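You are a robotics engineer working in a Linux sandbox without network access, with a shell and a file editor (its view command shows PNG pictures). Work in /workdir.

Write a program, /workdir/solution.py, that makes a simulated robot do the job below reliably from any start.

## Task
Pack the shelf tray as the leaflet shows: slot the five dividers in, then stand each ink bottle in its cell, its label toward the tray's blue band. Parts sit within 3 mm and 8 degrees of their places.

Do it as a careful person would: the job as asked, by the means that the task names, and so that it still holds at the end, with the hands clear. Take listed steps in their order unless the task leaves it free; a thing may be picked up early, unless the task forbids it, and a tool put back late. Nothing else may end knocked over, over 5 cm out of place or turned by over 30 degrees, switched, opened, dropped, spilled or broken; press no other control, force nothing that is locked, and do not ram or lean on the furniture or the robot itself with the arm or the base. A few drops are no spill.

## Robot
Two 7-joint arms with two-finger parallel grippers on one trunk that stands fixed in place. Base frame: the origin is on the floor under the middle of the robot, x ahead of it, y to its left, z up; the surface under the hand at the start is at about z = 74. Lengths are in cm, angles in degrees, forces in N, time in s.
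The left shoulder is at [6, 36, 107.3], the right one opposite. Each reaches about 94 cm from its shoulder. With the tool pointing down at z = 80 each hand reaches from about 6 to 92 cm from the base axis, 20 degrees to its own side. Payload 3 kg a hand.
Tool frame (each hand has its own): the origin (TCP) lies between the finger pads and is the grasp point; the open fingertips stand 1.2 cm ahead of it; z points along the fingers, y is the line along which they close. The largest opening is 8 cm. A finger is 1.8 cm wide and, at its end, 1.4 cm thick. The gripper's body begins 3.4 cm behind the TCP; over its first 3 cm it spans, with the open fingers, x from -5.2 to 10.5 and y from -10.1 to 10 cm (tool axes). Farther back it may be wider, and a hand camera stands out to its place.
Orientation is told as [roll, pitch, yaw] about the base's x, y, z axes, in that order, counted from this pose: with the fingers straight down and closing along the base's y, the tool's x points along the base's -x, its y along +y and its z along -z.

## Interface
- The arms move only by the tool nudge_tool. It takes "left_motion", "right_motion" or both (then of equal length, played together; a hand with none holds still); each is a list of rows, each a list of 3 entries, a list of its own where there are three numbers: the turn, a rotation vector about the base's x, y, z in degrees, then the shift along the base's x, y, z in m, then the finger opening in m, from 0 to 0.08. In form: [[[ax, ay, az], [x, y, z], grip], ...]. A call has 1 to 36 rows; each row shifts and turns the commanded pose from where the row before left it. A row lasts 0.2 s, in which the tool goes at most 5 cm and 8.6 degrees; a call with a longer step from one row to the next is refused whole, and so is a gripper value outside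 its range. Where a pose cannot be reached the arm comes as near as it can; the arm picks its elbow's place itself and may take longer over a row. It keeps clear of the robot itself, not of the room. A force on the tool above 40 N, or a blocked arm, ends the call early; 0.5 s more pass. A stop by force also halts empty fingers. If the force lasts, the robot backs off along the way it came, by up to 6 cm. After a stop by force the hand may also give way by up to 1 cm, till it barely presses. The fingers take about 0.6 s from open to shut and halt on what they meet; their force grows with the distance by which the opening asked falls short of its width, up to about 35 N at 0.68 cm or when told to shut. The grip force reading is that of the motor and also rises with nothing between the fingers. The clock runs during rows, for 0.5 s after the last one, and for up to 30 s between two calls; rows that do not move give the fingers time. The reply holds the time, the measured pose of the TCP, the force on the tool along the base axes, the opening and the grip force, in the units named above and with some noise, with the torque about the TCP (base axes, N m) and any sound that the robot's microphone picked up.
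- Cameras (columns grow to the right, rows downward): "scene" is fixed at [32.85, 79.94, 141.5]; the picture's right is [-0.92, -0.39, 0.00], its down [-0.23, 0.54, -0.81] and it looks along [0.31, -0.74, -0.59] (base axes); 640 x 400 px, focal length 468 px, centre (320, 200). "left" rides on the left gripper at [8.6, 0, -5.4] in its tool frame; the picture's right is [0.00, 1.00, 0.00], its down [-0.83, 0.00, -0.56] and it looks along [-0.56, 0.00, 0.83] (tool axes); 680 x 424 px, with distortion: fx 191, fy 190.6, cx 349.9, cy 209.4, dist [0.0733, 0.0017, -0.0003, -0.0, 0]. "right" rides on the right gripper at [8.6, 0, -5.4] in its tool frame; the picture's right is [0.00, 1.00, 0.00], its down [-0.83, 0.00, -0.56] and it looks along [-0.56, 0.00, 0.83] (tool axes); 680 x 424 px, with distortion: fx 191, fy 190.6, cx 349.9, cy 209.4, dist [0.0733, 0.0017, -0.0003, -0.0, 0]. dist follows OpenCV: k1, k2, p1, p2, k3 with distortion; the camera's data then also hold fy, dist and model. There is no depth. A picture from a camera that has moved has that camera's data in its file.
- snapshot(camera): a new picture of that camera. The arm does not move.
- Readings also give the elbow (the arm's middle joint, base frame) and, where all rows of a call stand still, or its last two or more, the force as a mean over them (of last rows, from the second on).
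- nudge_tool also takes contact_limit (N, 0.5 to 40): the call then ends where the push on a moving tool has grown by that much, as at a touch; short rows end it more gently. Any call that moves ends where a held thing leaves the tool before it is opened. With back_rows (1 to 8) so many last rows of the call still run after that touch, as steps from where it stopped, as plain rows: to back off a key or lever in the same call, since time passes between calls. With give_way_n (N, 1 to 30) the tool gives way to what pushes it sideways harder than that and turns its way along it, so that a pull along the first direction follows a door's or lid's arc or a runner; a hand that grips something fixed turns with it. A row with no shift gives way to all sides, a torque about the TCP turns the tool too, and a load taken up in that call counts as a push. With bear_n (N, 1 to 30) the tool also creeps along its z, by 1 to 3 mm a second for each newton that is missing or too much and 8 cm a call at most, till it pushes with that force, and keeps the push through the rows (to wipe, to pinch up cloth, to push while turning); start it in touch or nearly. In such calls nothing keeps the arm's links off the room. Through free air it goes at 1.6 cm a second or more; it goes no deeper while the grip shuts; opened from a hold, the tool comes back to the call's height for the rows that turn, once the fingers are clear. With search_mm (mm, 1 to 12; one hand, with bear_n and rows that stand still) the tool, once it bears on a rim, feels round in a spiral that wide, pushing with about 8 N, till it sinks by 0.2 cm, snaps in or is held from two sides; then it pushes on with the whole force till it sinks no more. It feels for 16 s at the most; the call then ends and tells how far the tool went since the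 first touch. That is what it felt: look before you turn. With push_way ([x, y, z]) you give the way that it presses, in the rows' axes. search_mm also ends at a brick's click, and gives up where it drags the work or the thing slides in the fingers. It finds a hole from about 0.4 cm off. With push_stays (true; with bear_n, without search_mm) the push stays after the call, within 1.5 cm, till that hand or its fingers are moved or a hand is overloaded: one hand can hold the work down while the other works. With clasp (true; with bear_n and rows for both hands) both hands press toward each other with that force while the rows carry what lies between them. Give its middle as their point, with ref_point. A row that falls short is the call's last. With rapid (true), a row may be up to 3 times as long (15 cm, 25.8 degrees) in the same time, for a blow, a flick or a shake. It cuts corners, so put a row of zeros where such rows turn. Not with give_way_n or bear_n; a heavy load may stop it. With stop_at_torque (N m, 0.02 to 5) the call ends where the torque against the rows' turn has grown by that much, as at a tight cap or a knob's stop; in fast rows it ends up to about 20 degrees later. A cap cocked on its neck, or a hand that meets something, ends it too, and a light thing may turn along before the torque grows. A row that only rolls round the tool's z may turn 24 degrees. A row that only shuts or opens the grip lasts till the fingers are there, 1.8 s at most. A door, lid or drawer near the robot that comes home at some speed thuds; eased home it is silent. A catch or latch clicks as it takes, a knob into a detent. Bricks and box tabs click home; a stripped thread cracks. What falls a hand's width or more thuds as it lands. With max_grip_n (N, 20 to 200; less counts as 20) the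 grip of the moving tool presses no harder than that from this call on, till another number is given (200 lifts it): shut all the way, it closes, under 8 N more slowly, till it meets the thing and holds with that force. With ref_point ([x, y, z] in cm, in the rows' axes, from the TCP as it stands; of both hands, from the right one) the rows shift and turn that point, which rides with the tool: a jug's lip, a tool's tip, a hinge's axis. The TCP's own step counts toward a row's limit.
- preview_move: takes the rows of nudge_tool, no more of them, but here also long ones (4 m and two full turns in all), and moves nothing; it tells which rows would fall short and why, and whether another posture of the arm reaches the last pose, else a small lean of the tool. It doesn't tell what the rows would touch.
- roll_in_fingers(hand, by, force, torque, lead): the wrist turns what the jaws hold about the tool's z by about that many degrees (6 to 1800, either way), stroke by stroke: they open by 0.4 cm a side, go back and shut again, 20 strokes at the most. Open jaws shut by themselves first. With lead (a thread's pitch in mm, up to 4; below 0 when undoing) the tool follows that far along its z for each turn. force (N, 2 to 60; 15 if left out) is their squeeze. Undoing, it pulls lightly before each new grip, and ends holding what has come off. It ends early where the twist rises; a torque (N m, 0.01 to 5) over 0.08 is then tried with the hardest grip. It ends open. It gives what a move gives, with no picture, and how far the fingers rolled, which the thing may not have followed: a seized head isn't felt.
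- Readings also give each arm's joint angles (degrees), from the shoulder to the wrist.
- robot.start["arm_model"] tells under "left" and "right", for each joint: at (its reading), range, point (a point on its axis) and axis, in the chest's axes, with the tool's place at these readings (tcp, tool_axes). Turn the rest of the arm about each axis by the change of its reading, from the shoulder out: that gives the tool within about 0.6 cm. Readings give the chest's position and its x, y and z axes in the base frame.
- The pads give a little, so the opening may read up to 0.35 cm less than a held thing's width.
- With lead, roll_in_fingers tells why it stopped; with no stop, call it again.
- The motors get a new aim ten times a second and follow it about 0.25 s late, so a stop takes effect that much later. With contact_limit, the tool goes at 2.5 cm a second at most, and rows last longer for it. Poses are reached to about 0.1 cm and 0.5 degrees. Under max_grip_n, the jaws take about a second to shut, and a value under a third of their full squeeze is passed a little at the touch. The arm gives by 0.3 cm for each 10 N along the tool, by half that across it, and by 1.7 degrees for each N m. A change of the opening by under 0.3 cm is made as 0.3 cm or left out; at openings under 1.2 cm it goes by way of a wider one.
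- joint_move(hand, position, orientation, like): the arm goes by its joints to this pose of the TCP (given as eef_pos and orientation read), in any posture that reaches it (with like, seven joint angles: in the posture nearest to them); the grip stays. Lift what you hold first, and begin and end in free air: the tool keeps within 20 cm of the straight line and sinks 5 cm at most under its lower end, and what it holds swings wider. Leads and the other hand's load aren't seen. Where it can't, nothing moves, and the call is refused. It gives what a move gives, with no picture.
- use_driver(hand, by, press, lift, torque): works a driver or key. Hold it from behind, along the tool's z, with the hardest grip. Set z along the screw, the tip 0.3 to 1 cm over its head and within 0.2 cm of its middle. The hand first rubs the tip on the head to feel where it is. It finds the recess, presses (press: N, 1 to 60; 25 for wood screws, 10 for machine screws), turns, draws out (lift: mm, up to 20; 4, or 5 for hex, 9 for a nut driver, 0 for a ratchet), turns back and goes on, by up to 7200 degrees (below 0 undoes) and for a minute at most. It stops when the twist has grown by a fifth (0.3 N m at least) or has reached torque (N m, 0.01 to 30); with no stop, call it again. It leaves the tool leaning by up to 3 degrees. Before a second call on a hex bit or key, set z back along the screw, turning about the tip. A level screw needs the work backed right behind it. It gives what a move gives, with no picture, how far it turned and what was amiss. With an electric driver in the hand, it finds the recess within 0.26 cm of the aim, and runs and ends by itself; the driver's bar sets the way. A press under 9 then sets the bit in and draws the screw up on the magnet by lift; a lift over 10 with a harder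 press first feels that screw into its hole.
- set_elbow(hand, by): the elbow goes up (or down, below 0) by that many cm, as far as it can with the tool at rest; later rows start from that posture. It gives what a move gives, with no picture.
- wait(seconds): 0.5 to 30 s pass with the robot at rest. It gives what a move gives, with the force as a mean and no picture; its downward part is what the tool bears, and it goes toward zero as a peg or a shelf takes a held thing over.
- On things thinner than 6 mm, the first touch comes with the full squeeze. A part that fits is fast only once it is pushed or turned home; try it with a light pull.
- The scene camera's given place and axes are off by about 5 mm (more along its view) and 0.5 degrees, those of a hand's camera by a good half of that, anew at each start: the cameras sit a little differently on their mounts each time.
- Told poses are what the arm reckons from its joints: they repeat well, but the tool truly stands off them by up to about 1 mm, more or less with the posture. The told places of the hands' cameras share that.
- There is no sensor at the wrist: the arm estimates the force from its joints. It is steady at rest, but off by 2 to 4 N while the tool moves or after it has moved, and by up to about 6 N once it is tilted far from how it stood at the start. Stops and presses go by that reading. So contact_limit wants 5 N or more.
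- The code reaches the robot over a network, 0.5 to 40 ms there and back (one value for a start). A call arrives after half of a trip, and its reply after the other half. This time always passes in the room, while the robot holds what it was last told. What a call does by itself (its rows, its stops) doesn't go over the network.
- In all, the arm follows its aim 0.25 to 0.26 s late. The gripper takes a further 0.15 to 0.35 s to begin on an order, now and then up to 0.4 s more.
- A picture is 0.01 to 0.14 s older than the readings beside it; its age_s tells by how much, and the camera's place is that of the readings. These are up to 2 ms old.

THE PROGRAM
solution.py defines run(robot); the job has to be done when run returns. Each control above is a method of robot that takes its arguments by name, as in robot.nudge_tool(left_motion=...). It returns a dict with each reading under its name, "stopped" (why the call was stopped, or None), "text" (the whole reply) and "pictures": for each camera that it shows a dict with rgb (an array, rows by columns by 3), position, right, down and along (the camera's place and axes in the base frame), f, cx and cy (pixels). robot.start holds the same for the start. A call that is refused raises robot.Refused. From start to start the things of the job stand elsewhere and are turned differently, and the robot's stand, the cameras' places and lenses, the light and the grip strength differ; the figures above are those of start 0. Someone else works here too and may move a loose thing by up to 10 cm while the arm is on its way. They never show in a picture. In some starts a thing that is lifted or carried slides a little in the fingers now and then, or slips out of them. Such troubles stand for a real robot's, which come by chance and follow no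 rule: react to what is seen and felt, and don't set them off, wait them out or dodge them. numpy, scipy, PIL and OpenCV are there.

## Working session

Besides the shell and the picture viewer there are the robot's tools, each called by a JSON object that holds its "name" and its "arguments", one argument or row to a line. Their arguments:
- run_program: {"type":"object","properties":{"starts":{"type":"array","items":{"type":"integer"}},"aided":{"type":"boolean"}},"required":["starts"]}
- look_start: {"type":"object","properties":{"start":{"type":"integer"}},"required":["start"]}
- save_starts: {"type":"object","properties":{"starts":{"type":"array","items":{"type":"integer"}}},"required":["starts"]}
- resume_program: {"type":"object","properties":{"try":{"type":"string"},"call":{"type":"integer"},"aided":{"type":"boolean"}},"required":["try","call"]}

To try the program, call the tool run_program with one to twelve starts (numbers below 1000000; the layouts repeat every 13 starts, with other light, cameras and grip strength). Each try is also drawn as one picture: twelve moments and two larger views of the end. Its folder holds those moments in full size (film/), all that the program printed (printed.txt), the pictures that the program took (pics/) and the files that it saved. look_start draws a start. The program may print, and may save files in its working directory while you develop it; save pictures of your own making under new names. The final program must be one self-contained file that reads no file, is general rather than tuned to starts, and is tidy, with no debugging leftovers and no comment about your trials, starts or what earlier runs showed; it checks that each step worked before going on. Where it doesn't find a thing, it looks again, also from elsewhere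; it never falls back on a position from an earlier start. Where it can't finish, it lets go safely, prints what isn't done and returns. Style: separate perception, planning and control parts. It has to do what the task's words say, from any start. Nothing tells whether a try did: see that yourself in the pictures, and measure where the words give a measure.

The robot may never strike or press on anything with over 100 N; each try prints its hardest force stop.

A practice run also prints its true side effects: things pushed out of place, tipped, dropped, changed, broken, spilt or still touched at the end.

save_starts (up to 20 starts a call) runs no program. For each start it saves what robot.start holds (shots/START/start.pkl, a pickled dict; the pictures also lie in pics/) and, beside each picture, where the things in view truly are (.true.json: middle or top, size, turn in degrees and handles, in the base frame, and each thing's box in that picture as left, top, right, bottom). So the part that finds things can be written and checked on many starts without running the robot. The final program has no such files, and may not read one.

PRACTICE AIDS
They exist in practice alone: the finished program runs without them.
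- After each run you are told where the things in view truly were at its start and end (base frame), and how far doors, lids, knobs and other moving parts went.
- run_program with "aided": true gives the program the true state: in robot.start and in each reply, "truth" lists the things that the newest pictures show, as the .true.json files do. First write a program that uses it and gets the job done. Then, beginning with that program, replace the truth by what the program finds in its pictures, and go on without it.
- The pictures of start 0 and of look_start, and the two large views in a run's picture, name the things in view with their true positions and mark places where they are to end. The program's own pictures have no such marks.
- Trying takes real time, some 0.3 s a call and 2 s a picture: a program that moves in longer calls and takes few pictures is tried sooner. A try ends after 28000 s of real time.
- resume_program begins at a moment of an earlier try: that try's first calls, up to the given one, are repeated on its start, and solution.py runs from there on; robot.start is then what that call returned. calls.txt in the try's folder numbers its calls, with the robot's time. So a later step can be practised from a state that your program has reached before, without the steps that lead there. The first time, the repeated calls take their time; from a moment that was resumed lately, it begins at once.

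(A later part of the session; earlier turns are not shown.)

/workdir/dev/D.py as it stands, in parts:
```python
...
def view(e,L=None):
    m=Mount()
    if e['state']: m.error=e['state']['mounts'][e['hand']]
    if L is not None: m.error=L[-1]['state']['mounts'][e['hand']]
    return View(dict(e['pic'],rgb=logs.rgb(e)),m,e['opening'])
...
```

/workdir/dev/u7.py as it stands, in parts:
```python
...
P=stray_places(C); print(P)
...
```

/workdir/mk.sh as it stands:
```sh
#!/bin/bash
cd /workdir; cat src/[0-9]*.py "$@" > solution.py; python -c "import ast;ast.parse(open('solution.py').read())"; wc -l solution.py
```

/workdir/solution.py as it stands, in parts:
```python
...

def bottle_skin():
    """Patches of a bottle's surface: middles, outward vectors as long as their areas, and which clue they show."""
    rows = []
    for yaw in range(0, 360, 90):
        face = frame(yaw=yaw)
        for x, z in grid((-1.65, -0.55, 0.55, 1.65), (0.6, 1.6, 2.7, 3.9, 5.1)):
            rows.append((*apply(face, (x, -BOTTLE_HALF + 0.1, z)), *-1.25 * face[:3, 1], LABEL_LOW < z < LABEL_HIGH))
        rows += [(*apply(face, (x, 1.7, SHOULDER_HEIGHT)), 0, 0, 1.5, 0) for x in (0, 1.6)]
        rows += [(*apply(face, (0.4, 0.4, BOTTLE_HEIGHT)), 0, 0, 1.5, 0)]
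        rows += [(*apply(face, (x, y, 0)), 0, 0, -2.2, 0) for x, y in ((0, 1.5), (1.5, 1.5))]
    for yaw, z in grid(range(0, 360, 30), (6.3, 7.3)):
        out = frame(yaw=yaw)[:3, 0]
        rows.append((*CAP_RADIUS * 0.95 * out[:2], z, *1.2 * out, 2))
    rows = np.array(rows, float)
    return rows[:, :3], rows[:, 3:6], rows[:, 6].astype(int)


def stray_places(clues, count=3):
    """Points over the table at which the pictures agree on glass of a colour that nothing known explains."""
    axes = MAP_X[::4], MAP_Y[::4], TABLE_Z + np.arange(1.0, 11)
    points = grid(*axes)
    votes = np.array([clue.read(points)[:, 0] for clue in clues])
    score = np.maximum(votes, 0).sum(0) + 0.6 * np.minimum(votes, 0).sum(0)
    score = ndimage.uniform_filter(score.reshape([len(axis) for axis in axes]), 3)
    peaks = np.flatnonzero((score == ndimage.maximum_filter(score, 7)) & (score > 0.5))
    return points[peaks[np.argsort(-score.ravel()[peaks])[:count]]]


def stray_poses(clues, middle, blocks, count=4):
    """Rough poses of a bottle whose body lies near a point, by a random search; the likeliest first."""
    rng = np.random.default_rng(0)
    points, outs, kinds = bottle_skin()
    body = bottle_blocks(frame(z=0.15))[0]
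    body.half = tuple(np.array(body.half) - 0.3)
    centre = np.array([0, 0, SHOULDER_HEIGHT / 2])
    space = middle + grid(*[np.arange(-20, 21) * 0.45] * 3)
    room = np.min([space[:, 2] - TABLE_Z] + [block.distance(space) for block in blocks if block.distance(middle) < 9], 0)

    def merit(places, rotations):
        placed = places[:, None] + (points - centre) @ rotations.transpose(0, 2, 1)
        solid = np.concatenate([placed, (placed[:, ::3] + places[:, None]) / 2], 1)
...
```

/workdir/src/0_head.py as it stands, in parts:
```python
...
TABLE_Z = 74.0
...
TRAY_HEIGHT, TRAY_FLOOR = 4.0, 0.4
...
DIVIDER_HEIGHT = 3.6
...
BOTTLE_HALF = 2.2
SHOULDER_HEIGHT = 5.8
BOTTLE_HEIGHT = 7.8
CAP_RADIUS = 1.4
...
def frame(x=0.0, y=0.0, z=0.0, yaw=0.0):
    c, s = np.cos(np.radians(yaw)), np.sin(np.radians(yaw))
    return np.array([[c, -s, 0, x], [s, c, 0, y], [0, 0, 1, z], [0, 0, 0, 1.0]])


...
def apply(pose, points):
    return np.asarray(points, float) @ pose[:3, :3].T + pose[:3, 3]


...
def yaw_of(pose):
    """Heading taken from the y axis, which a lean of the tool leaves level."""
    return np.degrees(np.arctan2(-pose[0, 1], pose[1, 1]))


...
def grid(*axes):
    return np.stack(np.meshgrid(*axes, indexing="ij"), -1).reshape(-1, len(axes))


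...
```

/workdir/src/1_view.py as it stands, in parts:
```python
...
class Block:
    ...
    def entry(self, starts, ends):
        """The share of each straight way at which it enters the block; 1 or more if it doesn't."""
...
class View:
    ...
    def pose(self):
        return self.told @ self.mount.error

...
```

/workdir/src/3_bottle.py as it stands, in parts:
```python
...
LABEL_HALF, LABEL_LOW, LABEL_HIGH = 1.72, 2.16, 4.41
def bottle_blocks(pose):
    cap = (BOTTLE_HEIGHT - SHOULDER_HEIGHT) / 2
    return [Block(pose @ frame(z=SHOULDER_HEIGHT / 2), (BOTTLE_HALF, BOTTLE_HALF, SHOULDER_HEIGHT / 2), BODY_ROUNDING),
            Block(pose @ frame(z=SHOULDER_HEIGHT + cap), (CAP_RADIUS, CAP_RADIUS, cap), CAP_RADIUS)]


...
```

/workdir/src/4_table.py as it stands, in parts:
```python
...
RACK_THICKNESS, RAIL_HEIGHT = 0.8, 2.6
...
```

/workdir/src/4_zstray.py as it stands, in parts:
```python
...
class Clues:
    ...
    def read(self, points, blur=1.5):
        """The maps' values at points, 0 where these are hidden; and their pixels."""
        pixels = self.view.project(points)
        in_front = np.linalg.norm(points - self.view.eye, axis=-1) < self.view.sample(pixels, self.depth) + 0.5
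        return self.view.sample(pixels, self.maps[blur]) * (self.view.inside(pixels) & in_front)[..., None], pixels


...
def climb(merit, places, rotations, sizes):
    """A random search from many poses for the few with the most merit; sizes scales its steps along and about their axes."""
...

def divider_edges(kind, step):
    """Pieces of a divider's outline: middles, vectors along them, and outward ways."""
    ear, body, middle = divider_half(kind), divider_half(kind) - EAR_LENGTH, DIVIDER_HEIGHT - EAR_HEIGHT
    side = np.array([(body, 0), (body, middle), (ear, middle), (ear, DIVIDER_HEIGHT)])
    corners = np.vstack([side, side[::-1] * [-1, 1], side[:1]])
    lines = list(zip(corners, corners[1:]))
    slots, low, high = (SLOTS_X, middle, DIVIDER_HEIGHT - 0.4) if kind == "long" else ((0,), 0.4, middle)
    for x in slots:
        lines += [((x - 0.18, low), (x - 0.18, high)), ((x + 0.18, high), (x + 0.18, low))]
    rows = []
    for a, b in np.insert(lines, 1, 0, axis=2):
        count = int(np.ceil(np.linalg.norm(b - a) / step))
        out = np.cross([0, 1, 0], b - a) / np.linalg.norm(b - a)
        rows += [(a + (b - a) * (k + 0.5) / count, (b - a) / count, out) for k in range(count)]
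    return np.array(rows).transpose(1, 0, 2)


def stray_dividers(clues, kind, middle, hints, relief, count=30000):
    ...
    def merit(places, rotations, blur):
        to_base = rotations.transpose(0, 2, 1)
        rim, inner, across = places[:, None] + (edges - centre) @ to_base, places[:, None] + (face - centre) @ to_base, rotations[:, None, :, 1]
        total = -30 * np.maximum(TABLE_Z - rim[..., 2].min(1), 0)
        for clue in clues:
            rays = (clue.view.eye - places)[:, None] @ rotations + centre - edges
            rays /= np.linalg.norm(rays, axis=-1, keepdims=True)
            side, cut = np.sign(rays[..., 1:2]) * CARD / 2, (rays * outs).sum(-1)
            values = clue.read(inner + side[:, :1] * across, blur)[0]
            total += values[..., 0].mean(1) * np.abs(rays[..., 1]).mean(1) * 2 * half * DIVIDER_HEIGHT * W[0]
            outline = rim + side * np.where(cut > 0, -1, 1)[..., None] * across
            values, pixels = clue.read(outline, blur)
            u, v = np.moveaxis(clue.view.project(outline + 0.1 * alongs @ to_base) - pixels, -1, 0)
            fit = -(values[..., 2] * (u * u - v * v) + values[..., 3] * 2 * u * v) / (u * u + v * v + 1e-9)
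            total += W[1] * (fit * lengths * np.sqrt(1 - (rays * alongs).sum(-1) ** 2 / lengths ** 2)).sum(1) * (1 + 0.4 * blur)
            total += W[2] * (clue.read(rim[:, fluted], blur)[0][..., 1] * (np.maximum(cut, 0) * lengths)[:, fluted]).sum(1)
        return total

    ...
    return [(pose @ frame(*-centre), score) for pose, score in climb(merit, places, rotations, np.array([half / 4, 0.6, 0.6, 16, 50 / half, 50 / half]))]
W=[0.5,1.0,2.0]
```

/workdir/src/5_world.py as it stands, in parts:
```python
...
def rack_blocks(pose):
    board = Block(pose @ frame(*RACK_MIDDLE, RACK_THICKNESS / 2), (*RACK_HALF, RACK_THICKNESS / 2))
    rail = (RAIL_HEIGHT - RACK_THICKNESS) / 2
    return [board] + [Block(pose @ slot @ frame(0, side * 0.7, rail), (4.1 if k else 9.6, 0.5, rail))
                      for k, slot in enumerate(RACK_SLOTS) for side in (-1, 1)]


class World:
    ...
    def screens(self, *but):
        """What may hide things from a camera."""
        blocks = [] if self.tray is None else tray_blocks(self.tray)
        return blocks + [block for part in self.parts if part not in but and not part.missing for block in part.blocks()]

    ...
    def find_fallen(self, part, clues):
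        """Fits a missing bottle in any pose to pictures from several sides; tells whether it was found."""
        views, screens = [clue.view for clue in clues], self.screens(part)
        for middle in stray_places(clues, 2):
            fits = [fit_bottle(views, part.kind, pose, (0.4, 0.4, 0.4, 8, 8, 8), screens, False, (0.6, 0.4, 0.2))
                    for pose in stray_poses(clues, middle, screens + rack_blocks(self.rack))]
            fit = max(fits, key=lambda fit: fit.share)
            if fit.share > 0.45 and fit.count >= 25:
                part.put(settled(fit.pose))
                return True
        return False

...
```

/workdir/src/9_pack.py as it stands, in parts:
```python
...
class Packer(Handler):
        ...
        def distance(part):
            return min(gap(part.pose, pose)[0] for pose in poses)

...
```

```bash
cd /workdir; cat dev/w5.py dev/base.py dev/score.py dev/logs.py dev/D.py dev/pl.sh dev/ev.py dev/lint.py; ls runs; ls dev/*.pkl; grep -l stray_poses dev/*.py; grep -l find_fallen dev/*.py
```

```text
from D import *
import time
cases=pickle.load(open('cases.pkl','rb'))
FOUND=pickle.load(open('found.pkl','rb')) if os.path.exists('found.pkl') else {}
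def setup(k):
    c=cases[k]; L=load(c['run']); t=c['t']; kind=t['name'].split()[0]
    e=L[c['ns'][-1]]; w=world(e); part=[p for p in w.parts if p.missing and not p.is_bottle][0]
    vs=[view(L[n]) for n in c['ns']]
    w.parts+=[Part(kk,p) for j,(r,kk,p) in FOUND.items() if r==c['run'] and j<k]
    scr=w.screens(part)+rack_blocks(w.rack)
    like=rack_blocks(w.rack)+[b for p in w.parts if not p.is_bottle and p is not part for b in p.blocks()]+w.fixed[:2]
    cut=[b for p in w.parts if not p.is_bottle and p is not part for b in p.blocks()]+[Block(b.pose@frame(z=1.9),(*b.half[:2],0.1)) for b in tray_blocks(w.tray)[1:]]
    return c,t,kind,w,part,vs,scr,(like,cut)
def describe(p):
    c=apply(p,[0,0,1.8]); return f"{c.round(2)} yaw {np.degrees(np.arctan2(p[1,0],p[0,0])):.0f} tilt {np.degrees(np.arccos(p[2,2])):.0f} pitch {np.degrees(np.arcsin(p[2,0])):.0f}"
if __name__=='__main__':
  ims=[]
  for k in (eval(sys.argv[1]) if len(sys.argv)>1 else range(len(cases))):
    c,t,kind,w,part,vs,scr,like=setup(k); t0=time.time()
    cl=[Clues(v,kind,scr,*like) for v in vs]
    spots=stray_places(cl,4); last=np.append(part.pose[:2,3],76)
    near=[s for s in spots if np.linalg.norm(s-t['centre'])<divider_half(kind)]
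    mid=near[0] if near else last
    hints=[part.pose]+[w.rack@sl for j,sl in enumerate(RACK_SLOTS) if (j==0)==(kind=='long') and all(o is part or gap(o.pose,w.rack@sl)[0]>1.5 for o in w.parts)]
    res=stray_dividers(cl,kind,mid,hints,Relief(scr,0,0,0)); p,s=res[0]
    if np.linalg.norm(apply(p,[0,0,1.8])-t['centre'])<0.5: FOUND[k]=(c['run'],kind,p); pickle.dump(FOUND,open('found.pkl','wb'))
    w.parts.append(Part(kind,p)); bl=w.parts[-1].blocks(); cl=[Clues(v,kind,scr+bl,like[0]+bl,like[1]+bl) for v in vs]
    false=stray_dividers(cl,kind,mid,hints,Relief(scr,0,0,0))[0][1]
    err=np.linalg.norm(apply(p,[0,0,1.8])-t['centre'])
    print(k,'BAD' if err>0.3 else '   ',f"err {err:.2f} score {s:.0f} false {false:.0f} seed {'v' if near else 'l'}{np.linalg.norm((mid-t['centre'])[:2]):.1f} {time.time()-t0:.0f}s",describe(p),'| yaw',t['yaw'],t['tilt'],flush=True)
    im=crop(vs[0],np.array(t['centre']),13 if kind=='long' else 8,out=226,pts=apply(p,divider_edges(kind,0.8)[0])); cv2.putText(im,str(k),(4,16),0,.6,(255,255,0),2); ims.append(im)
  logs.sheet(ims,cols=7)
import numpy as np, time, pickle, json
from scipy.spatial.transform import Rotation as Rot
R0=np.diag([-1.,1.,-1.])
def ori(r,p,y): return Rot.from_euler('xyz',[r,p,y],degrees=True).as_matrix()@R0
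def rpy(R): return Rot.from_matrix(R@R0).as_euler('xyz',degrees=True)
class A:
    def __init__(s,robot):
        s.r=robot; s.last=robot.start; s.log=[]; s.grip={'left':8,'right':8}
    def pose(s,h): return np.array(s.last[h+'_eef_pos']), ori(*s.last[h+'_orientation'])
    def rec(s,rep,tag):
        s.last=rep
        s.log.append((tag,{k:v for k,v in rep.items()}))
        return rep
    def go(s,h,p,R=None,g=None,step=4.,tag='',still=0,**kw):
        p0,Ra=s.pose(h)
        if R is None: R=Ra
        if g is not None: s.grip[h]=g
        d=np.array(p)-p0; rv=Rot.from_matrix(R@Ra.T).as_rotvec(degrees=True)
        n=int(max(1,np.ceil(np.linalg.norm(d)/step),np.ceil(np.linalg.norm(rv)/8)))
        rows=[[list(rv/n),list(d/n/100),s.grip[h]/100]]*n+[[[0,0,0],[0,0,0],s.grip[h]/100]]*still
        t=time.time()
        rep=s.r.nudge_tool(**{h+'_motion':rows},**kw)
        print(tag,h,'want',np.round(p,2),np.round(rpy(R),1),'got',rep[h+'_eef_pos'],rep[h+'_orientation'],'F',rep[h+'_wrist_force'],'open',rep[h+'_opening'],rep[h+'_finger_force'],rep['stopped'],list(rep.get('pictures',{})),'clk',rep['clock'],'t %.1f'%(time.time()-t))
        return s.rec(rep,tag)
    def snap(s,c,tag=''):
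        rep=s.r.snapshot(camera=c); s.log.append((tag,rep)); return rep
    def save(s): pickle.dump(s.log,open('log.pkl','wb'))
def campose(target,dist,az,down):
    """tool pose so that the camera looks at target, heading az, 'down' degrees below level"""
    R=ori(0,down-55.9,az)
    al=R@np.array([-0.5616,0,0.8274])
    c=np.array(target)-dist*al
    return c-R@np.array([8.6,0,-5.4]),R
"""score.py RUNPREFIX : deviations at the end of aided runs (from the logged truth)"""
import sys,glob,os; sys.path.insert(0,'/workdir/dev')
import pickle, numpy as np
COL=("red","orange","green","blue","purple")
def score(things):
    tray=[t for t in things if t['name']=='shelf tray']
    if not tray: return 'no tray in view'
    tray=tray[0]; a=np.radians(tray['yaw']); R=np.array([[np.cos(a),np.sin(a)],[-np.sin(a),np.cos(a)]])
    bad=[];worst=0;wa=0;cells=set()
    for t in things:
        p=R@(np.array(t['centre'][:2])-tray['centre'][:2]); dy=t['yaw']-tray['yaw']; n=t['name']
        if 'bottle' in n:
            g=(-10+5*COL.index(n.split()[0]),2.5*np.sign(p[1])); ang=abs((dy+180)%360-180); z=78.3
        elif n=='long divider': g=(0,0); ang=abs((dy+90)%180-90); z=76.2
        elif n=='short divider': g=(min((-7.5,-2.5,2.5,7.5),key=lambda x:abs(x-p[0])),0); ang=abs(dy%180-90); z=76.2
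        else: continue
        d=np.linalg.norm([*(p-g),t['centre'][2]-z]); cells.add(g); worst=max(worst,d); wa=max(wa,ang)
        if d>0.3 or ang>8 or t.get('tilt',0)>3: bad.append((n,p.round(2).tolist(),t['centre'][2],ang,t.get('tilt')))
    return f"{len(cells)}/15 worst {worst:.2f} cm {wa:.0f} deg {'BAD '+str(bad) if bad else 'ok'}"
if __name__=='__main__':
  for d in sorted(glob.glob(f'/workdir/runs/{sys.argv[1]}*')):
    print('==',os.path.basename(d),end=' ')
    if os.path.exists(d+'/log.pkl'):
        L=[e for e in pickle.load(open(d+'/log.pkl','rb')) if e['truth']]
        if L:
            e=max(L[-8:],key=lambda e:(sum('holder' not in t['name'] for t in e['truth']),e['n']))
            print(score(e['truth']),'calls',L[-1]['n'],end='')
    print()
    import re
    for l in open(d+'/printed.txt'):
        if l.strip() and not re.match(r' *\d+ +[\d.]+ ',l): print('    ',l.rstrip()[:200])
import pickle, cv2, numpy as np, glob
from PIL import Image
def load(run):
    d=glob.glob(f'/workdir/runs/{run}*')[0]
    L=pickle.load(open(d+'/log.pkl','rb'))
    return L
def rgb(e): return cv2.imdecode(e['pic']['png'],1)
def sheet(ims,name='a',cols=2,labels=None):
    ims=[np.ascontiguousarray(i) for i in ims]
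    h=max(i.shape[0] for i in ims); w=max(i.shape[1] for i in ims)
    W=np.zeros((h*((len(ims)+cols-1)//cols),w*cols,3),np.uint8)
    for j,i in enumerate(ims):
        if labels: cv2.putText(i,str(labels[j]),(4,14),0,.5,(255,255,0),1)
        W[j//cols*h:j//cols*h+i.shape[0],j%cols*w:j%cols*w+i.shape[1]]=i
    Image.fromarray(W).save(f'/workdir/v/{name}.png')
import glob,sys,pickle,os
sys.path.insert(0,'/workdir/dev')
exec(''.join(open(f).read() for f in sorted(glob.glob('/workdir/src/[0-9]*.py'))))
import logs
np.set_printoptions(suppress=True,linewidth=200,precision=2)
def load(run): return {e['n'] if e['n'] else 'start'+e['hand']:e for e in logs.load(run)}
def view(e,L=None):
    m=Mount()
    if e['state']: m.error=e['state']['mounts'][e['hand']]
    if L is not None: m.error=L[-1]['state']['mounts'][e['hand']]
    return View(dict(e['pic'],rgb=logs.rgb(e)),m,e['opening'])
def world(e):
    s=e['state']; w=World(); w.tray=s['tray']; w.rack=s['rack']; w.fixed=[Block(p,h) for p,h in s['fixed']]
    w.parts=[Part(**{k:copy.deepcopy(v) for k,v in p.items() if k in Part.__dataclass_fields__}) for p in s['parts']]; return w
def tframe(t): return frame(t['centre'][0],t['centre'][1],t['foot_top_z'][0],t['yaw'])
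def tget(e,n): return [t for t in e['truth'] or [] if n in t['name']]
def show(v): return np.clip(v.rgb*170,0,255).astype(np.uint8)
def xyy(p): return np.array([*p[:3,3],yaw_of(p)])
def crop(v,center,half_cm,marks=None,pose=None,out=340,pts=None):
    c=v.project(np.array(center)[None])[0]; r=half_cm*v.focal[0]/np.linalg.norm(v.eye-center)*1.15; k=out/2/r
    A=np.array([[k,0,out/2-k*c[0]],[0,k,out/2-k*c[1]]]); im=cv2.warpAffine(show(v),A,(out,out),flags=cv2.INTER_CUBIC)
    def dot(p,col):
        for q in p: cv2.circle(im,tuple(((q*k+A[:,2])*16).astype(int)),24,col,-1,cv2.LINE_AA,4)
    if marks is not None: dot(marks.pixels,(255,255,0)); dot(v.project(apply(pose,marks.points)),(0,255,255))
    if pts is not None: dot(v.project(pts),(255,255,255))
    return im
def short(t): return t.replace('work>','').replace('fill>advance>','').replace('views_round>','').replace('go_to_see>','')
#!/bin/bash
# run from to
awk -v a=$2 -v b=$3 '{ if ($1 ~ /^[0-9]+$/) n=$1; if (n>=a && n<=b) print }' /workdir/runs/$1*/printed.txt | grep -v '^ *$' | sed -e 's/work>//; s/fill>advance>//; s/nudge/n/; s/views_round>//; s/go_to_see>//; s/fill>//; s/, /,/g; s/stopped in row/row/' | cut -c1-170
import sys; sys.path.insert(0,'/workdir/dev')
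import logs, numpy as np
L=logs.load(sys.argv[1]); lo,hi=(int(sys.argv[2]),int(sys.argv[3])) if len(sys.argv)>3 else (0,10**6)
last={}
if len(sys.argv)>4: print([e for e in L if e['truth']][5]['truth'][0])
known=[]
for e in L:
    if not e['truth']: continue
    for t in e['truth']:
        c=np.array(t['centre']); 
        same=[k for k in known if k[0]==t['name'] and np.linalg.norm(k[1]-c)<0.35 and abs((k[2]-t['yaw']+180)%360-180)<3]
        if not same:
            known.append((t['name'],c,t['yaw']))
            if lo<=e['n']<=hi and e['n']>30: print(e['n'],e['kind'][:4],e['tag'].replace('work>','').replace('fill>advance>',''),t['name'],t['centre'],t['yaw'])
import ast,builtins,sys
src=open('/workdir/solution.py').read(); t=ast.parse(src)
defs=set(dir(builtins)); uses={}
for n in ast.walk(t):
    if isinstance(n,(ast.FunctionDef,ast.ClassDef)): defs.add(n.name)
    elif isinstance(n,ast.arg): defs.add(n.arg)
    elif isinstance(n,ast.alias): defs.add((n.asname or n.name).split('.')[0])
    elif isinstance(n,ast.ExceptHandler) and n.name: defs.add(n.name)
    elif isinstance(n,ast.Name):
        if isinstance(n.ctx,ast.Store): defs.add(n.id)
        else: uses[n.id]=n.lineno
attrs={n.attr for n in ast.walk(t) if isinstance(n,ast.Attribute)}
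print('undefined',{k:v for k,v in uses.items() if k not in defs})
print('unused',sorted(d for d in defs-set(dir(builtins)) if d not in uses and d not in attrs and not d.startswith('_')))
meth={n.name for n in ast.walk(t) if isinstance(n,ast.FunctionDef)}|{n.attr for n in ast.walk(t) if isinstance(n,ast.Attribute) and isinstance(n.ctx,ast.Store)}|{n.target.id for n in ast.walk(t) if isinstance(n,ast.AnnAssign)}
print('attr?',{n.attr for n in ast.walk(t) if isinstance(n,ast.Attribute) and isinstance(n.value,ast.Name) and n.value.id in('self','world','arm','part','view','move','fit') and n.attr not in meth})
002_start10
003_start0
004_start0
005_start0
006_start12
006_start3
006_start4
006_start8
007_start0
007_start2
008_start0
008_start1
008_start2
008_start5
009_start10
009_start11
009_start12
009_start3
009_start4
009_start6
009_start7
009_start8
009_start9
010_start13
010_start14
010_start15
010_start16
010_start17
010_start19
010_start20
010_start22
dev/cal.pkl
dev/cases.pkl
dev/found.pkl
dev/old_stray.py
dev/u6.py
dev/u7.py
```

View /workdir/start0/pics/000_scene.png

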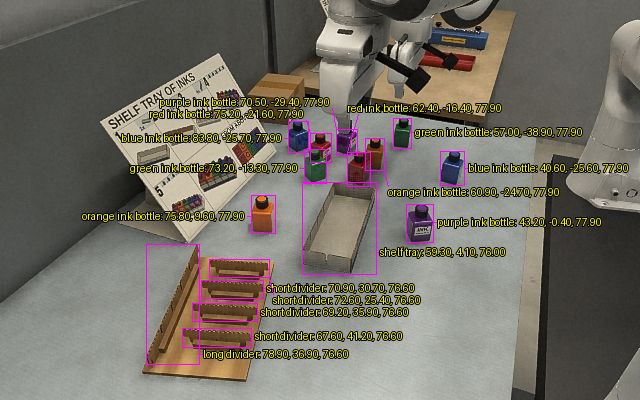

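```bash
cd /workdir; cat dev/u6.py dev/u7.py; python dev/score.py 008; python dev/score.py 009
```

```text
from D import *
import time
run,colour=sys.argv[1:3]; L=load(run); ns=list(map(int,sys.argv[3:])); w=world(L[ns[-1]+1]); V=[view(L[n]) for n in ns]
print([(t['centre'],t['yaw'],t['tilt']) for t in tget(L[ns[-1]],colour)])
parts=[p for p in w.of_kind(colour)]; print([(xyy(p.pose),p.missing,p.place is not None) for p in parts])
part=[p for p in parts if p.missing or p.place is None][0]
t0=time.time()
alike=[b for p in parts if p is not part and not p.missing for b in p.blocks()]+w.fixed+(tray_blocks(w.tray) if colour=='blue' else [])
C=[Clues(v,colour,w.screens(part),alike) for v in V]; t1=time.time()
P=stray_places(C); print(P); t2=time.time()
R=stray_poses(C,P[0],w.screens(part)); t3=time.time(); best=None
for pose,s in R:
    f=fit_bottle(V,colour,pose,(0.4,0.4,0.4,8,8,8),w.screens(part),False,(0.6,0.4,0.2))
    print('%.0f'%s,apply(pose,[0,0,3.9]),pose[:3,2],'|',apply(f.pose,[0,0,3.9]),f.pose[:3,2],f.pose[2,:2],'%.2f'%f.share,f.count)
    if best is None or f.share>best.share: best=f
print('t',t1-t0,t2-t1,t3-t2,time.time()-t3)
logs.sheet([crop(v,apply(best.pose,[0,0,3.9]),7,pts=apply(best.pose,bottle_outline(apply(inverse(best.pose),v.eye),False)[0])) for v in V],cols=3)
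from D import *
import time
L=load('007_start0'); ns=(1243,1245,1247); colour='orange'; w=world(L[1248]); V=[view(L[n]) for n in ns]
w.move_tray(tframe(tget(L[1247],'tray')[0]))
print([(p.name,p.place is not None,p.missing) for p in w.parts if p.place is None])
o=w.of_kind('orange'); o[0].place=frame(-5,-2.5,.4); o[0].missing=False; o[1].place=None; o[1].missing=True; w.move_tray(w.tray); part=o[1]
print([(t['centre'],t['yaw'],t['tilt']) for t in tget(L[ns[-1]],colour)])
alike=o[0].blocks()+w.fixed
C=[Clues(v,colour,w.screens(part),alike) for v in V]
P=stray_places(C); print(P)
R=stray_poses(C,P[0],w.screens(part)); best=None
for pose,s in R:
    f=fit_bottle(V,colour,pose,(0.4,0.4,0.4,8,8,8),w.screens(part),False,(0.6,0.4,0.2))
    print('%.0f'%s,apply(pose,[0,0,3.9]),pose[:3,2],'|',apply(f.pose,[0,0,3.9]),f.pose[:3,2],f.pose[2,:2],'%.2f'%f.share,f.count)
    if best is None or f.share>best.share: best=f
logs.sheet([crop(v,apply(best.pose,[0,0,3.9]),7,pts=apply(best.pose,bottle_outline(apply(inverse(best.pose),v.eye),False)[0])) for v in V],cols=3)
== 008_start0 15/15 worst 0.23 cm 3 deg ok calls 252
     The tray is packed.
     cpu 45
== 008_start1 15/15 worst 0.21 cm 3 deg ok calls 297
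     Setback: the orange bottle slipped out of the fingers.
     The tray is packed.
     cpu 54
== 008_start2 15/15 worst 0.27 cm 2 deg ok calls 261
     The tray is packed.
     cpu 42
== 008_start5 15/15 worst 0.24 cm 2 deg ok calls 280
     Setback: the fingers did not get the red bottle.
     The tray is packed.
     cpu 49
== 009_start10 10/15 worst 47.17 cm 166 deg BAD [('long divider', [35.55, -16.97], 76.6, 13.0, 0), ('red ink bottle', [-40.26, -13.06], 77.9, 112.0, 0), ('red ink bottle', [-36.48, -25.2], 77.9, 152.0, 0), ('orange ink bottle', [4.7, -21.38], 77.9, 23.0, 0), ('orange ink bottle', [-13.0, -35.91], 77.9, 145.0, 0), ('green ink bottle', [-28.47, -6.0], 77.9, 69.0, 0), ('green ink bottle', [-20.25, -20.67], 77.9, 86.0, 0), ('blue ink bottle', [-10.55, -19.27], 77.9, 18.0, 0), ('blue ink bottle', [-28.51, -35.7], 77.9, 45.0, 0), ('purple ink bottle', [-16.15, -9.71], 77.9, 166.0, 0), ('purple ink bottle', [-18.36, -28.5], 77.9, 165.0, 0)] calls 92
     Going on without one place: no long part can be brought to its place.
     Going on without one place: no long part can be brought to its place.
     Going on without one place: no long part can be brought to its place.
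     Not done: the long divider at [0.0, 0.0] in the tray; the red bottle at [-10.0, 2.5] in the tray; the orange bottle at [-5.0, 2.5] in the tray; the green bottle at [0.0, 2.5] in the tray; the blue bot
     cpu 21
== 009_start11 15/15 worst 0.21 cm 4 deg ok calls 289
     Setback: the green bottle is not where it was.
     The tray is packed.
     cpu 58
== 009_start12 15/15 worst 0.13 cm 1 deg ok calls 260
     Setback: the fingers did not get the blue bottle.
     The tray is packed.
     cpu 43
== 009_start3 15/15 worst 0.16 cm 2 deg ok calls 334
     Setback: the left arm was stopped in row 1 (left hand): the force on the tool passed its limit at 40 N (the readings are from after the stop); the commanded pose is now the measured one.
     Setback: the red bottle slipped out of the fingers.
     Setback: the red bottle is not where it was.
     Setback: the purple bottle slipped out of the fingers.
     Setback: the green bottle slipped out of the fingers.
     The tray is packed.
     cpu 59
== 009_start4 15/15 worst 0.21 cm 3 deg ok calls 248
     The tray is packed.
     cpu 39
== 009_start6 11/15 worst 60.04 cm 165 deg BAD [('short divider', [-10.38, 23.7], 75.8, 15.0, 0), ('red ink bottle', [45.15, -26.25], 77.9, 165.0, 0), ('red ink bottle', [37.31, -34.81], 77.9, 19.0, 0), ('orange ink bottle', [31.21, 7.03], 77.9, 107.0, 0), ('orange ink bottle', [19.78, -8.28], 77.9, 125.0, 0), ('green ink bottle', [27.99, -13.92], 77.9, 80.0, 0), ('green ink bottle', [23.47, -31.62], 77.9, 8.0, 0), ('blue ink bottle', [14.41, -20.8], 77.9, 120.0, 0), ('blue ink bottle', [35.83, -10.48], 77.9, 30.0, 0), ('purple ink bottle', [19.85, 8.26], 77.9, 125.0, 0), ('purple ink bottle', [8.41, -11.44], 77.9, 151.0, 0)] calls 194
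     Setback: the short divider slipped out of the fingers.
     Setback: the short divider was not found.
     Setback: the short divider was not found.
     Setback: the short divider was not found.
     Setback: the short divider was not found.
     Going on without one place: no short part is in sight.
     Going on without one place: no short part is in sight.
     Going on without one place: no short part is in sight.
     Not done: the short divider at [7.5, 0.0] in the tray; the red bottle at [-10.0, 2.5] in the tray; the orange bottle at [-5.0, 2.5] in the tray; the green bottle at [0.0, 2.5] in the tray; the blue bo
     cpu 44
== 009_start7 15/15 worst 0.17 cm 1 deg ok calls 247
     The tray is packed.
     cpu 43
== 009_start8 8/15 worst 50.96 cm 171 deg BAD [('long divider', [-31.06, -15.18], 76.6, 42.0, 0), ('short divider', [-30.34, -27.32], 76.6, 42.0, 0), ('short divider', [-26.2, -23.69], 76.6, 42.0, 0), ('short divider', [-22.12, -19.93], 76.6, 42.0, 0), ('short divider', [-17.98, -16.29], 76.6, 42.0, 0), ('red ink bottle', [-20.55, -0.92], 77.9, 137.0, 0), ('red ink bottle', [-1.47, 35.79], 77.9, 58.0, 0), ('orange ink bottle', [-19.3, 17.13], 77.9, 14.0, 0), ('orange ink bottle', [-10.98, 28.2], 77.9, 81.0, 0), ('green ink bottle', [-18.12, 34.78], 77.9, 108.0, 0), ('green ink bottle', [-18.09, 42.97], 77.9, 52.0, 0), ('blue ink bottle', [1.67, 43.59], 77.9, 67.0, 0), ('blue ink bottle', [1.64, 53.35], 77.9, 27.0, 0), ('purple ink bottle', [15.61, 16.37], 77.9, 171.0, 0), ('purple ink bottle', [10.59, 49.36], 77.9, 57.0, 0)] calls 79
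     CRASH Traceback (most recent call last):
       File "solution.py", line 2206, in run
         try: _run(Proxy(robot))
              ~~~~^^^^^^^^^^^^^^
       File "solution.py", line 2156, in run
         packer.work()
         ~~~~~~~~~~~^^
       File "solution.py", line 2140, in work
         self.survey()
         ~~~~~~~~~~~^^
       File "solution.py", line 1662, in survey
         self.find_rack(views)
         ~~~~~~~~~~~~~~^^^^^^^
       File "solution.py", line 1695, in find_rack
         for view in self.views_round(guess[:3, 3] + [0, 0, 4], 3, (17, 20)):
                     ~~~~~~~~~~~~~~~~^^^^^^^^^^^^^^^^^^^^^^^^^^^^^^^^^^^^^^^
       File "solution.py", line 1625, in views_round
         view = self.look()
       File "solution.py", line 1597, in look
         self.world.track_bottles(view)
         ~~~~~~~~~~~~~~~~~~~~~~~~^^^^^^
       File "solution.py", line 1036, in track_bottles
         if fit.share < 0.5 or bottle_filling(view, colour, fit.pose, screens)[1] < 0.7 or not self.on_open_table(fit.pose):
                                                                                               ~~~~~~~~~~~~~~~~~~^^^^^^^^^^
       File "solution.py", line 1002, in on_open_table
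         bases = tray_blocks(self.tray, True) + rack_blocks(self.rack)[:1]
                                                ~~~~~~~~~~~^^^^^^^^^^^
       File "solution.py", line 960, in rack_blocks
         board = Block(pose @ frame(*RACK_MIDDLE, RACK_THICKNESS / 2), (*RACK_HALF, RACK_THICKNESS / 2))
                       ~~~~~^~~~~~~~~~~~~~~~~~~~~~~~~~~~~~~~~~~~~~~~~
     ValueError: matmul: Input operand 0 does not have enough dimensions (has 0, gufunc core with signature (n?,k),(k,m?)->(n?,m?) requires 1)
     cpu 25
== 009_start9 15/15 worst 0.21 cm 2 deg ok calls 272
     Setback: the fingers did not get the green bottle.
     The tray is packed.
     cpu 48
```

```bash
cd /workdir; python - <<'EOF'
p='src/4_zstray.py'; s=open(p).read()
s=s.replace("W=[0.5,1.0,2.0]\n","").replace("W=[0.5,1.0,2.0]","")
s=s.replace("* 2 * half * DIVIDER_HEIGHT * W[0]","* half * DIVIDER_HEIGHT").replace("total += W[1] * (fit","total += (fit").replace("total += W[2] * (","total += 2 * (")
new='''def bottle_skin():
    """Patches of a bottle's surface: middles, outward vectors as long as their areas, and which map they show in."""
    rows = []
    for yaw in range(0, 360, 90):
        face = frame(yaw=yaw)
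        for x, z in grid((-1.65, -0.55, 0.55, 1.65), (0.6, 1.6, 2.7, 3.9, 5.1)):
            rows.append((*apply(face, (x, -BOTTLE_HALF + 0.1, z)), *-1.25 * face[:3, 1], LABEL_LOW < z < LABEL_HIGH))
        rows += [(*apply(face, (x, 1.7, SHOULDER_HEIGHT)), 0, 0, 1.5, 0) for x in (0, 1.6)]
        rows += [(*apply(face, (0.4, 0.4, BOTTLE_HEIGHT)), 0, 0, 1.5, 0)]
        rows += [(*apply(face, (x, y, 0)), 0, 0, -2.2, 0) for x, y in ((0, 1.5), (1.5, 1.5))]
    for yaw, z in grid(range(0, 360, 30), (6.3, 7.3)):
        out = frame(yaw=yaw)[:3, 0]
        rows.append((*CAP_RADIUS * 0.95 * out[:2], z, *1.2 * out, 2))
    rows = np.array(rows, float)
    return rows[:, :3], rows[:, 3:6], rows[:, 6].astype(int)


def stray_bottles(clues, middle, blocks, count=4000):
    """Rough poses of a bottle whose body lies near a point, with their merits; the likeliest first."""
    points, outs, maps = bottle_skin()
    body = bottle_blocks(frame(z=0.15))[0]
    body.half = tuple(np.array(body.half) - 0.3)
    centre = np.array([0, 0, SHOULDER_HEIGHT / 2])
    space = middle + grid(*[np.arange(-20, 21) * 0.45] * 3)
    room = np.min([space[:, 2] - TABLE_Z] + [block.distance(space) for block in blocks if block.distance(middle) < 9], 0)

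    def merit(places, rotations, blur):
        placed = places[:, None] + (points - centre) @ rotations.transpose(0, 2, 1)
        solid = np.concatenate([placed, (placed[:, ::3] + places[:, None]) / 2], 1)
        free = ndimage.map_coordinates(room.reshape(41, 41, 41), np.moveaxis(solid - middle, -1, 0) / 0.45 + 20,
                                       order=1, mode="nearest")
        total = -3 * np.maximum(0.1 - free, 0).sum(1) - 5 * np.maximum(free.min(1) - 0.4, 0)
        for clue in clues:
            eye = ((clue.view.eye - places)[:, None] @ rotations) + centre
            rays = eye - points
            area = np.maximum((rays * outs).sum(-1) / np.linalg.norm(rays, axis=-1), 0) * (body.entry(eye, points) >= 1)
            total += (area * clue.read(placed, blur)[0][:, np.arange(len(points)), maps]).sum(1)
        return total

    rng = np.random.default_rng(0)
    places, rotations = middle + rng.normal(size=(count, 3)) * 1.2, Rotation.random(count, rng).as_matrix()
    found = climb(merit, places, rotations, np.array([0.8, 0.8, 0.8, 22, 22, 22]))
    return [(pose @ frame(*-centre), score) for pose, score in found]


def settled(pose):
    """A bottle's pose, made quite upright if it nearly is, and then put on the level that it is nearest to."""
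    if pose[2, 2] < 0.995:
        return pose
    levels = TABLE_Z + np.array([0, TRAY_FLOOR, RACK_THICKNESS, TRAY_HEIGHT])
    level = levels[np.abs(levels - pose[2, 3]).argmin()]
    return frame(*apply(pose, [0, 0, 4])[:2], level if abs(level - pose[2, 3]) < 0.3 else pose[2, 3], yaw_of(pose))


def divider_edges('''
s=s.replace("def divider_edges(",new,1)
open(p,'w').write(s.rstrip('\n')+'\n')
p='src/5_world.py'; s=open(p).read()
s=s.replace("for pose in stray_poses(clues, middle, screens + rack_blocks(self.rack))]","for pose, _ in stray_bottles(clues, middle, screens + rack_blocks(self.rack))[:4]]")
open(p,'w').write(s)
for f in ('u6','u7'):
    s=open(f'dev/{f}.py').read().replace("stray_poses(C,P[0],w.screens(part))","stray_bottles(C,P[0],w.screens(part))[:4]")
    open(f'dev/{f}.py','w').write(s)
EOF
./mk.sh; python dev/lint.py; cd dev; python u7.py; for r in 008_start1 009_start3; do grep -n -A14 'slipped' ../runs/$r/printed.txt | grep -v '^[0-9]*- *$' | cut -c1-110 | head -50; done
```

```text
2286 solution.py
undefined {}
unused ['LABEL_HALF', 'stray_dividers']
attr? {'Y', 'STEP', 'X'}
[('short divider', False, True), ('short divider', False, True), ('short divider', False, True), ('orange bottle', False, np.True_), ('orange bottle', False, np.True_), ('blue bottle', False, np.False_)]
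[([48.8, 10.2, 80.2], -28.0, 90), ([43.2, 4.3, 78.3], -44.0, 0)]
[[47.   8.  81.3]
 [48.  16.  74.3]]
46 [48.69 10.73 79.95] [0.52 0.85 0.01] | [48.74 10.26 80.18] [0.49 0.87 0.02] [-0.07 -1.  ] 0.64 56
46 [48.71 10.68 79.98] [0.56 0.83 0.05] | [48.84 10.16 80.25] [0.52 0.85 0.04] [-1.    0.09] 0.58 57
46 [48.73 10.46 79.98] [0.52 0.86 0.01] | [48.84 10.16 80.26] [0.52 0.85 0.04] [0.09 1.  ] 0.58 57
46 [48.75 10.69 79.94] [0.51 0.86 0.01] | [48.74 10.26 80.17] [0.49 0.87 0.01] [ 1.   -0.07] 0.64 56
217:Setback: the orange bottle slipped out of the fingers.
218- 217  365.3 nudge r empty_hand>let_go n1 p[57.35, -21.36, 83.17] o[0.0, 0.2, 87.7] F[1.8, -2.2, 0.0] g3.6 
219- 218  366.8 nudge r empty_hand>let_go n5 p[57.28, -21.34, 91.2] o[0.0, 0.2, 87.7] F[0.0, 0.0, -0.2] g3.6 j
220- 220  368.8 snap r look
221- 221  375.4 nudge r read_label>fly n20 p[48.56, -17.03, 89.89] o[0.1, -20.0, -40.0] F[2.7, 0.5, -2.3] g3.6
222- 222  375.4 snap r read_label>look
223- 223  380.2 nudge r take>fly n19 p[55.7, -23.08, 89.34] o[0.1, 0.0, 87.8] F[-0.3, 2.0, -2.5] g5.01 j[-22, 
224- 224  381.0 set_e r take>fly n0 p[55.7, -23.09, 89.35] o[0.1, 0.0, 87.7] F[-0.3, 1.9, -2.5] g5.01 j[-22, 1
225- 225  381.0 snap r take>look
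226- 226  382.7 nudge r take n4 p[55.82, -23.09, 83.73] o[0.1, 0.0, 87.7] F[0.5, -0.9, 0.8] g5.01 j[-18, 21, 3
227- 227  384.6 nudge r take n7 p[55.8, -23.11, 81.32] o[0.1, 0.0, 87.7] F[0.0, -0.3, 1.7] g5.01 j[-15, 25, 27
228- 228  386.2 nudge r take n1 p[55.8, -23.12, 81.32] o[0.1, 0.0, 87.7] F[0.1, -0.2, 1.7] g2.73 j[-15, 25, 27
229- 229  386.2 snap r take
230- 230  392.4 nudge r pack>carry n27 p[72.38, 7.4, 87.12] o[0.0, 0.0, 8.8] F[0.7, -0.1, -0.5] g2.73 j[27, 63
231- 231  392.4 snap r pack>check_hold>look
117:Setback: the red bottle slipped out of the fingers.
118- 117  189.2 nudge l empty_hand>let_go n1 p[50.99, 5.65, 83.15] o[0.1, -0.1, -123.9] F[1.0, 0.1, -0.5] g3.5
119- 118  190.7 nudge l empty_hand>let_go n5 p[51.0, 5.64, 91.12] o[0.1, -0.1, -123.9] F[0.5, 0.2, -0.7] g3.58
120- 120  192.7 snap l look
121- 121  194.7 nudge l take>fly n4 p[50.06, 1.43, 89.35] o[-0.2, 0.0, -138.6] F[1.0, 0.3, 0.9] g4.99 j[20, 18
122- 122  194.7 snap l take>look
123-Setback: the red bottle is not where it was.
124- 124  197.2 snap l look
125- 125  199.2 nudge l take>fly n3 p[50.07, 1.46, 89.35] o[-0.2, -0.1, -139.0] F[0.8, 0.1, 0.5] g4.99 j[20, 1
126- 126  199.2 snap l take>look
127- 127  200.9 nudge l take n4 p[50.12, 1.55, 83.74] o[-0.1, 0.0, -139.1] F[0.9, 0.3, 0.6] g4.99 j[21, 25, 16
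128- 128  202.8 nudge l take n7 p[50.12, 1.55, 81.41] o[-0.2, 0.0, -139.0] F[0.7, -0.4, 1.2] g4.99 j[22, 28, 1
129- 129  203.9 nudge l take n1 p[50.12, 1.55, 81.41] o[-0.2, -0.1, -139.0] F[0.4, -0.7, 1.4] g2.72 j[22, 28, 
130- 130  203.9 snap l take
131- 131  211.4 nudge l pack>carry n34 p[77.69, 15.14, 87.09] o[-0.1, 0.0, 0.2] F[-0.1, -0.5, -2.2] g2.72 j[24
--
211:Setback: the purple bottle slipped out of the fingers.
212- 211  361.9 nudge r empty_hand>let_go n1 p[58.09, -0.02, 83.21] o[0.0, 0.0, 126.4] F[-0.3, -0.7, -0.3] g3.
213- 212  363.4 nudge r empty_hand>let_go n5 p[58.07, -0.04, 91.21] o[0.0, 0.0, 126.4] F[-0.4, 0.1, -1.5] g3.5
214- 214  365.4 snap r look
215- 215  368.0 nudge r take>fly n8 p[58.24, 0.72, 89.31] o[0.2, 0.1, 147.2] F[-1.2, 0.5, -0.8] g4.99 j[21, 29
216- 216  368.0 snap r take>look
217- 217  369.6 nudge r take n4 p[58.26, 0.76, 83.78] o[0.1, 0.2, 148.1] F[-0.4, -0.1, 0.9] g4.99 j[22, 35, 14
218- 218  371.5 nudge r take n7 p[58.31, 0.72, 81.33] o[-0.1, -0.1, 148.4] F[0.2, 0.1, -0.1] g4.99 j[22, 38, 1
219- 219  373.1 nudge r take n1 p[58.31, 0.73, 81.34] o[-0.1, -0.1, 148.5] F[0.1, 0.2, 0.1] g2.72 j[22, 38, 14
220- 220  373.1 snap r take
221- 221  380.2 nudge r pack>carry n32 p[78.35, -4.85, 87.15] o[0.0, 0.0, 2.3] F[0.3, 1.4, -1.4] g2.72 j[31, 6
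222- 222  380.2 snap r pack>check_hold>look
223- 223  382.0 nudge r pack>line_up n3 p[78.21, -4.81, 87.17] o[0.0, 0.0, 1.8] F[-0.3, 0.8, -1.6] g2.72 j[31,
224- 224  385.1 nudge r pack>lower n13 p[78.18, -4.87, 81.8] o[0.0, 0.0, 1.8] F[1.1, -0.1, -1.7] g2.72 j[30, 6
225- 225  386.6 nudge r pack>let_go n1 p[78.2, -4.9, 81.8] o[-0.3, -0.2, 1.4] F[1.0, -0.2, 0.1] g3.62 j[30, 65
--
277:Setback: the green bottle slipped out of the fingers.
278- 277  478.3 nudge r empty_hand>let_go n1 p[67.13, -12.57, 83.17] o[0.1, 0.1, 125.9] F[-0.8, -0.5, 0.6] g3.
279- 278  479.8 nudge r empty_hand>let_go n5 p[67.12, -12.59, 91.1] o[0.2, 0.1, 125.9] F[-1.5, -1.1, -0.7] g3.
280- 280  481.8 snap r look
281- 281  487.6 nudge r read_label>fly n19 p[58.44, -17.93, 89.88] o[0.1, -20.2, -0.1] F[0.9, -1.0, -0.6] g3.5
282- 282  488.8 set_e r read_label>fly n0 p[58.47, -17.95, 89.92] o[0.0, -20.2, 0.0] F[0.6, -0.8, 0.4] g3.58 j
283- 283  488.8 snap r read_label>look
284- 284  495.4 nudge r read_label>fly n25 p[72.47, -17.96, 86.41] o[0.1, -19.9, 179.9] F[-1.6, -0.3, -0.1] g3
285- 285  496.7 set_e r read_label>fly n0 p[72.56, -17.97, 86.41] o[0.0, -19.9, 179.9] F[-0.3, -1.1, 0.0] g3.5
286- 286  496.7 snap r read_label>look
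287- 287  499.4 nudge r take>fly n9 p[68.04, -17.89, 89.38] o[-0.2, 0.1, 132.9] F[1.0, -0.8, -1.1] g4.99 j[20,
288- 288  499.4 snap r take>look
289- 289  501.2 nudge r take n4 p[68.1, -18.01, 83.78] o[-0.1, 0.0, 134.0] F[-0.1, -0.3, -0.4] g4.99 j[20, 35,
290- 290  503.1 nudge r take n7 p[68.07, -17.97, 81.39] o[-0.1, 0.0, 134.0] F[-2.1, -0.2, 0.9] g4.99 j[20, 38,
291- 291  504.7 nudge r take n1 p[68.07, -17.96, 81.39] o[-0.2, 0.0, 134.0] F[-1.9, -0.2, 1.0] g2.72 j[20, 38,
```

{"name": "run_program", "arguments": {
  "starts": [34]
}}

```text
start 34: the program ran to its end; ended at 476 s after 286 calls; force stops 0; side effects: none; picture: runs/011_start34/film.png
truly, at the start (base frame, cm): shelf tray middle [60.3, 7.2, 76.0], turned -154.0 degrees; long divider middle [78.0, 39.7, 76.6], turned -114.0 degrees; short divider middle [72.4, 50.5, 76.6], turned -24.0 degrees; short divider middle [70.1, 45.5, 76.6], turned -24.0 degrees; short divider middle [67.9, 40.4, 76.6], turned -24.0 degrees; short divider middle [65.6, 35.4, 76.6], turned -24.0 degrees; red ink bottle middle [74.2, 22.4, 77.9], turned -19.0 degrees; red ink bottle middle [71.7, -18.9, 77.9], turned 146.0 degrees; orange ink bottle middle [80.4, 5.4, 77.9], turned -170.0 degrees; orange ink bottle middle [77.3, -8.1, 77.9], turned 123.0 degrees; green ink bottle middle [86.5, -11.2, 77.9], turned -48.0 degrees; green ink bottle middle [89.8, -18.7, 77.9], turned -104.0 degrees; blue ink bottle middle [72.0, -27.3, 77.9], turned 137.0 degrees; blue ink bottle middle [76.0, -36.2, 77.9], turned -129.0 degrees; purple ink bottle middle [48.2, -8.1, 77.9], turned 15.0 degrees; purple ink bottle middle [66.2, -36.2, 77.9], turned -99.0 degrees
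truly, at the end (base frame, cm): shelf tray middle [60.7, 7.4, 76.0], turned -155.0 degrees; long divider middle [60.7, 7.4, 76.2], turned -155.0 degrees; short divider middle [67.4, 10.7, 76.2], turned -65.0 degrees; short divider middle [62.9, 8.5, 76.2], turned -65.0 degrees; short divider middle [58.4, 6.3, 76.2], turned -65.0 degrees; short divider middle [53.9, 4.3, 76.2], turned -65.0 degrees; red ink bottle middle [70.9, 9.5, 78.3], turned -155.0 degrees; red ink bottle middle [68.7, 13.9, 78.3], turned -154.0 degrees; orange ink bottle middle [66.2, 7.3, 78.3], turned -152.0 degrees; orange ink bottle middle [64.1, 11.8, 78.3], turned -154.0 degrees; green ink bottle middle [61.8, 5.2, 78.3], turned -155.0 degrees; green ink bottle middle [59.6, 9.7, 78.3], turned -155.0 degrees; blue ink bottle middle [55.2, 7.6, 78.3], turned -154.0 degrees; blue ink bottle middle [57.2, 3.0, 78.3], turned -155.0 degrees; purple ink bottle middle [52.7, 1.0, 78.3], turned -155.0 degrees; divider holder middle [71.6, 42.6, 75.1], turned -114.0 degrees
Setback: the green bottle did not go in.
The tray is packed.
```

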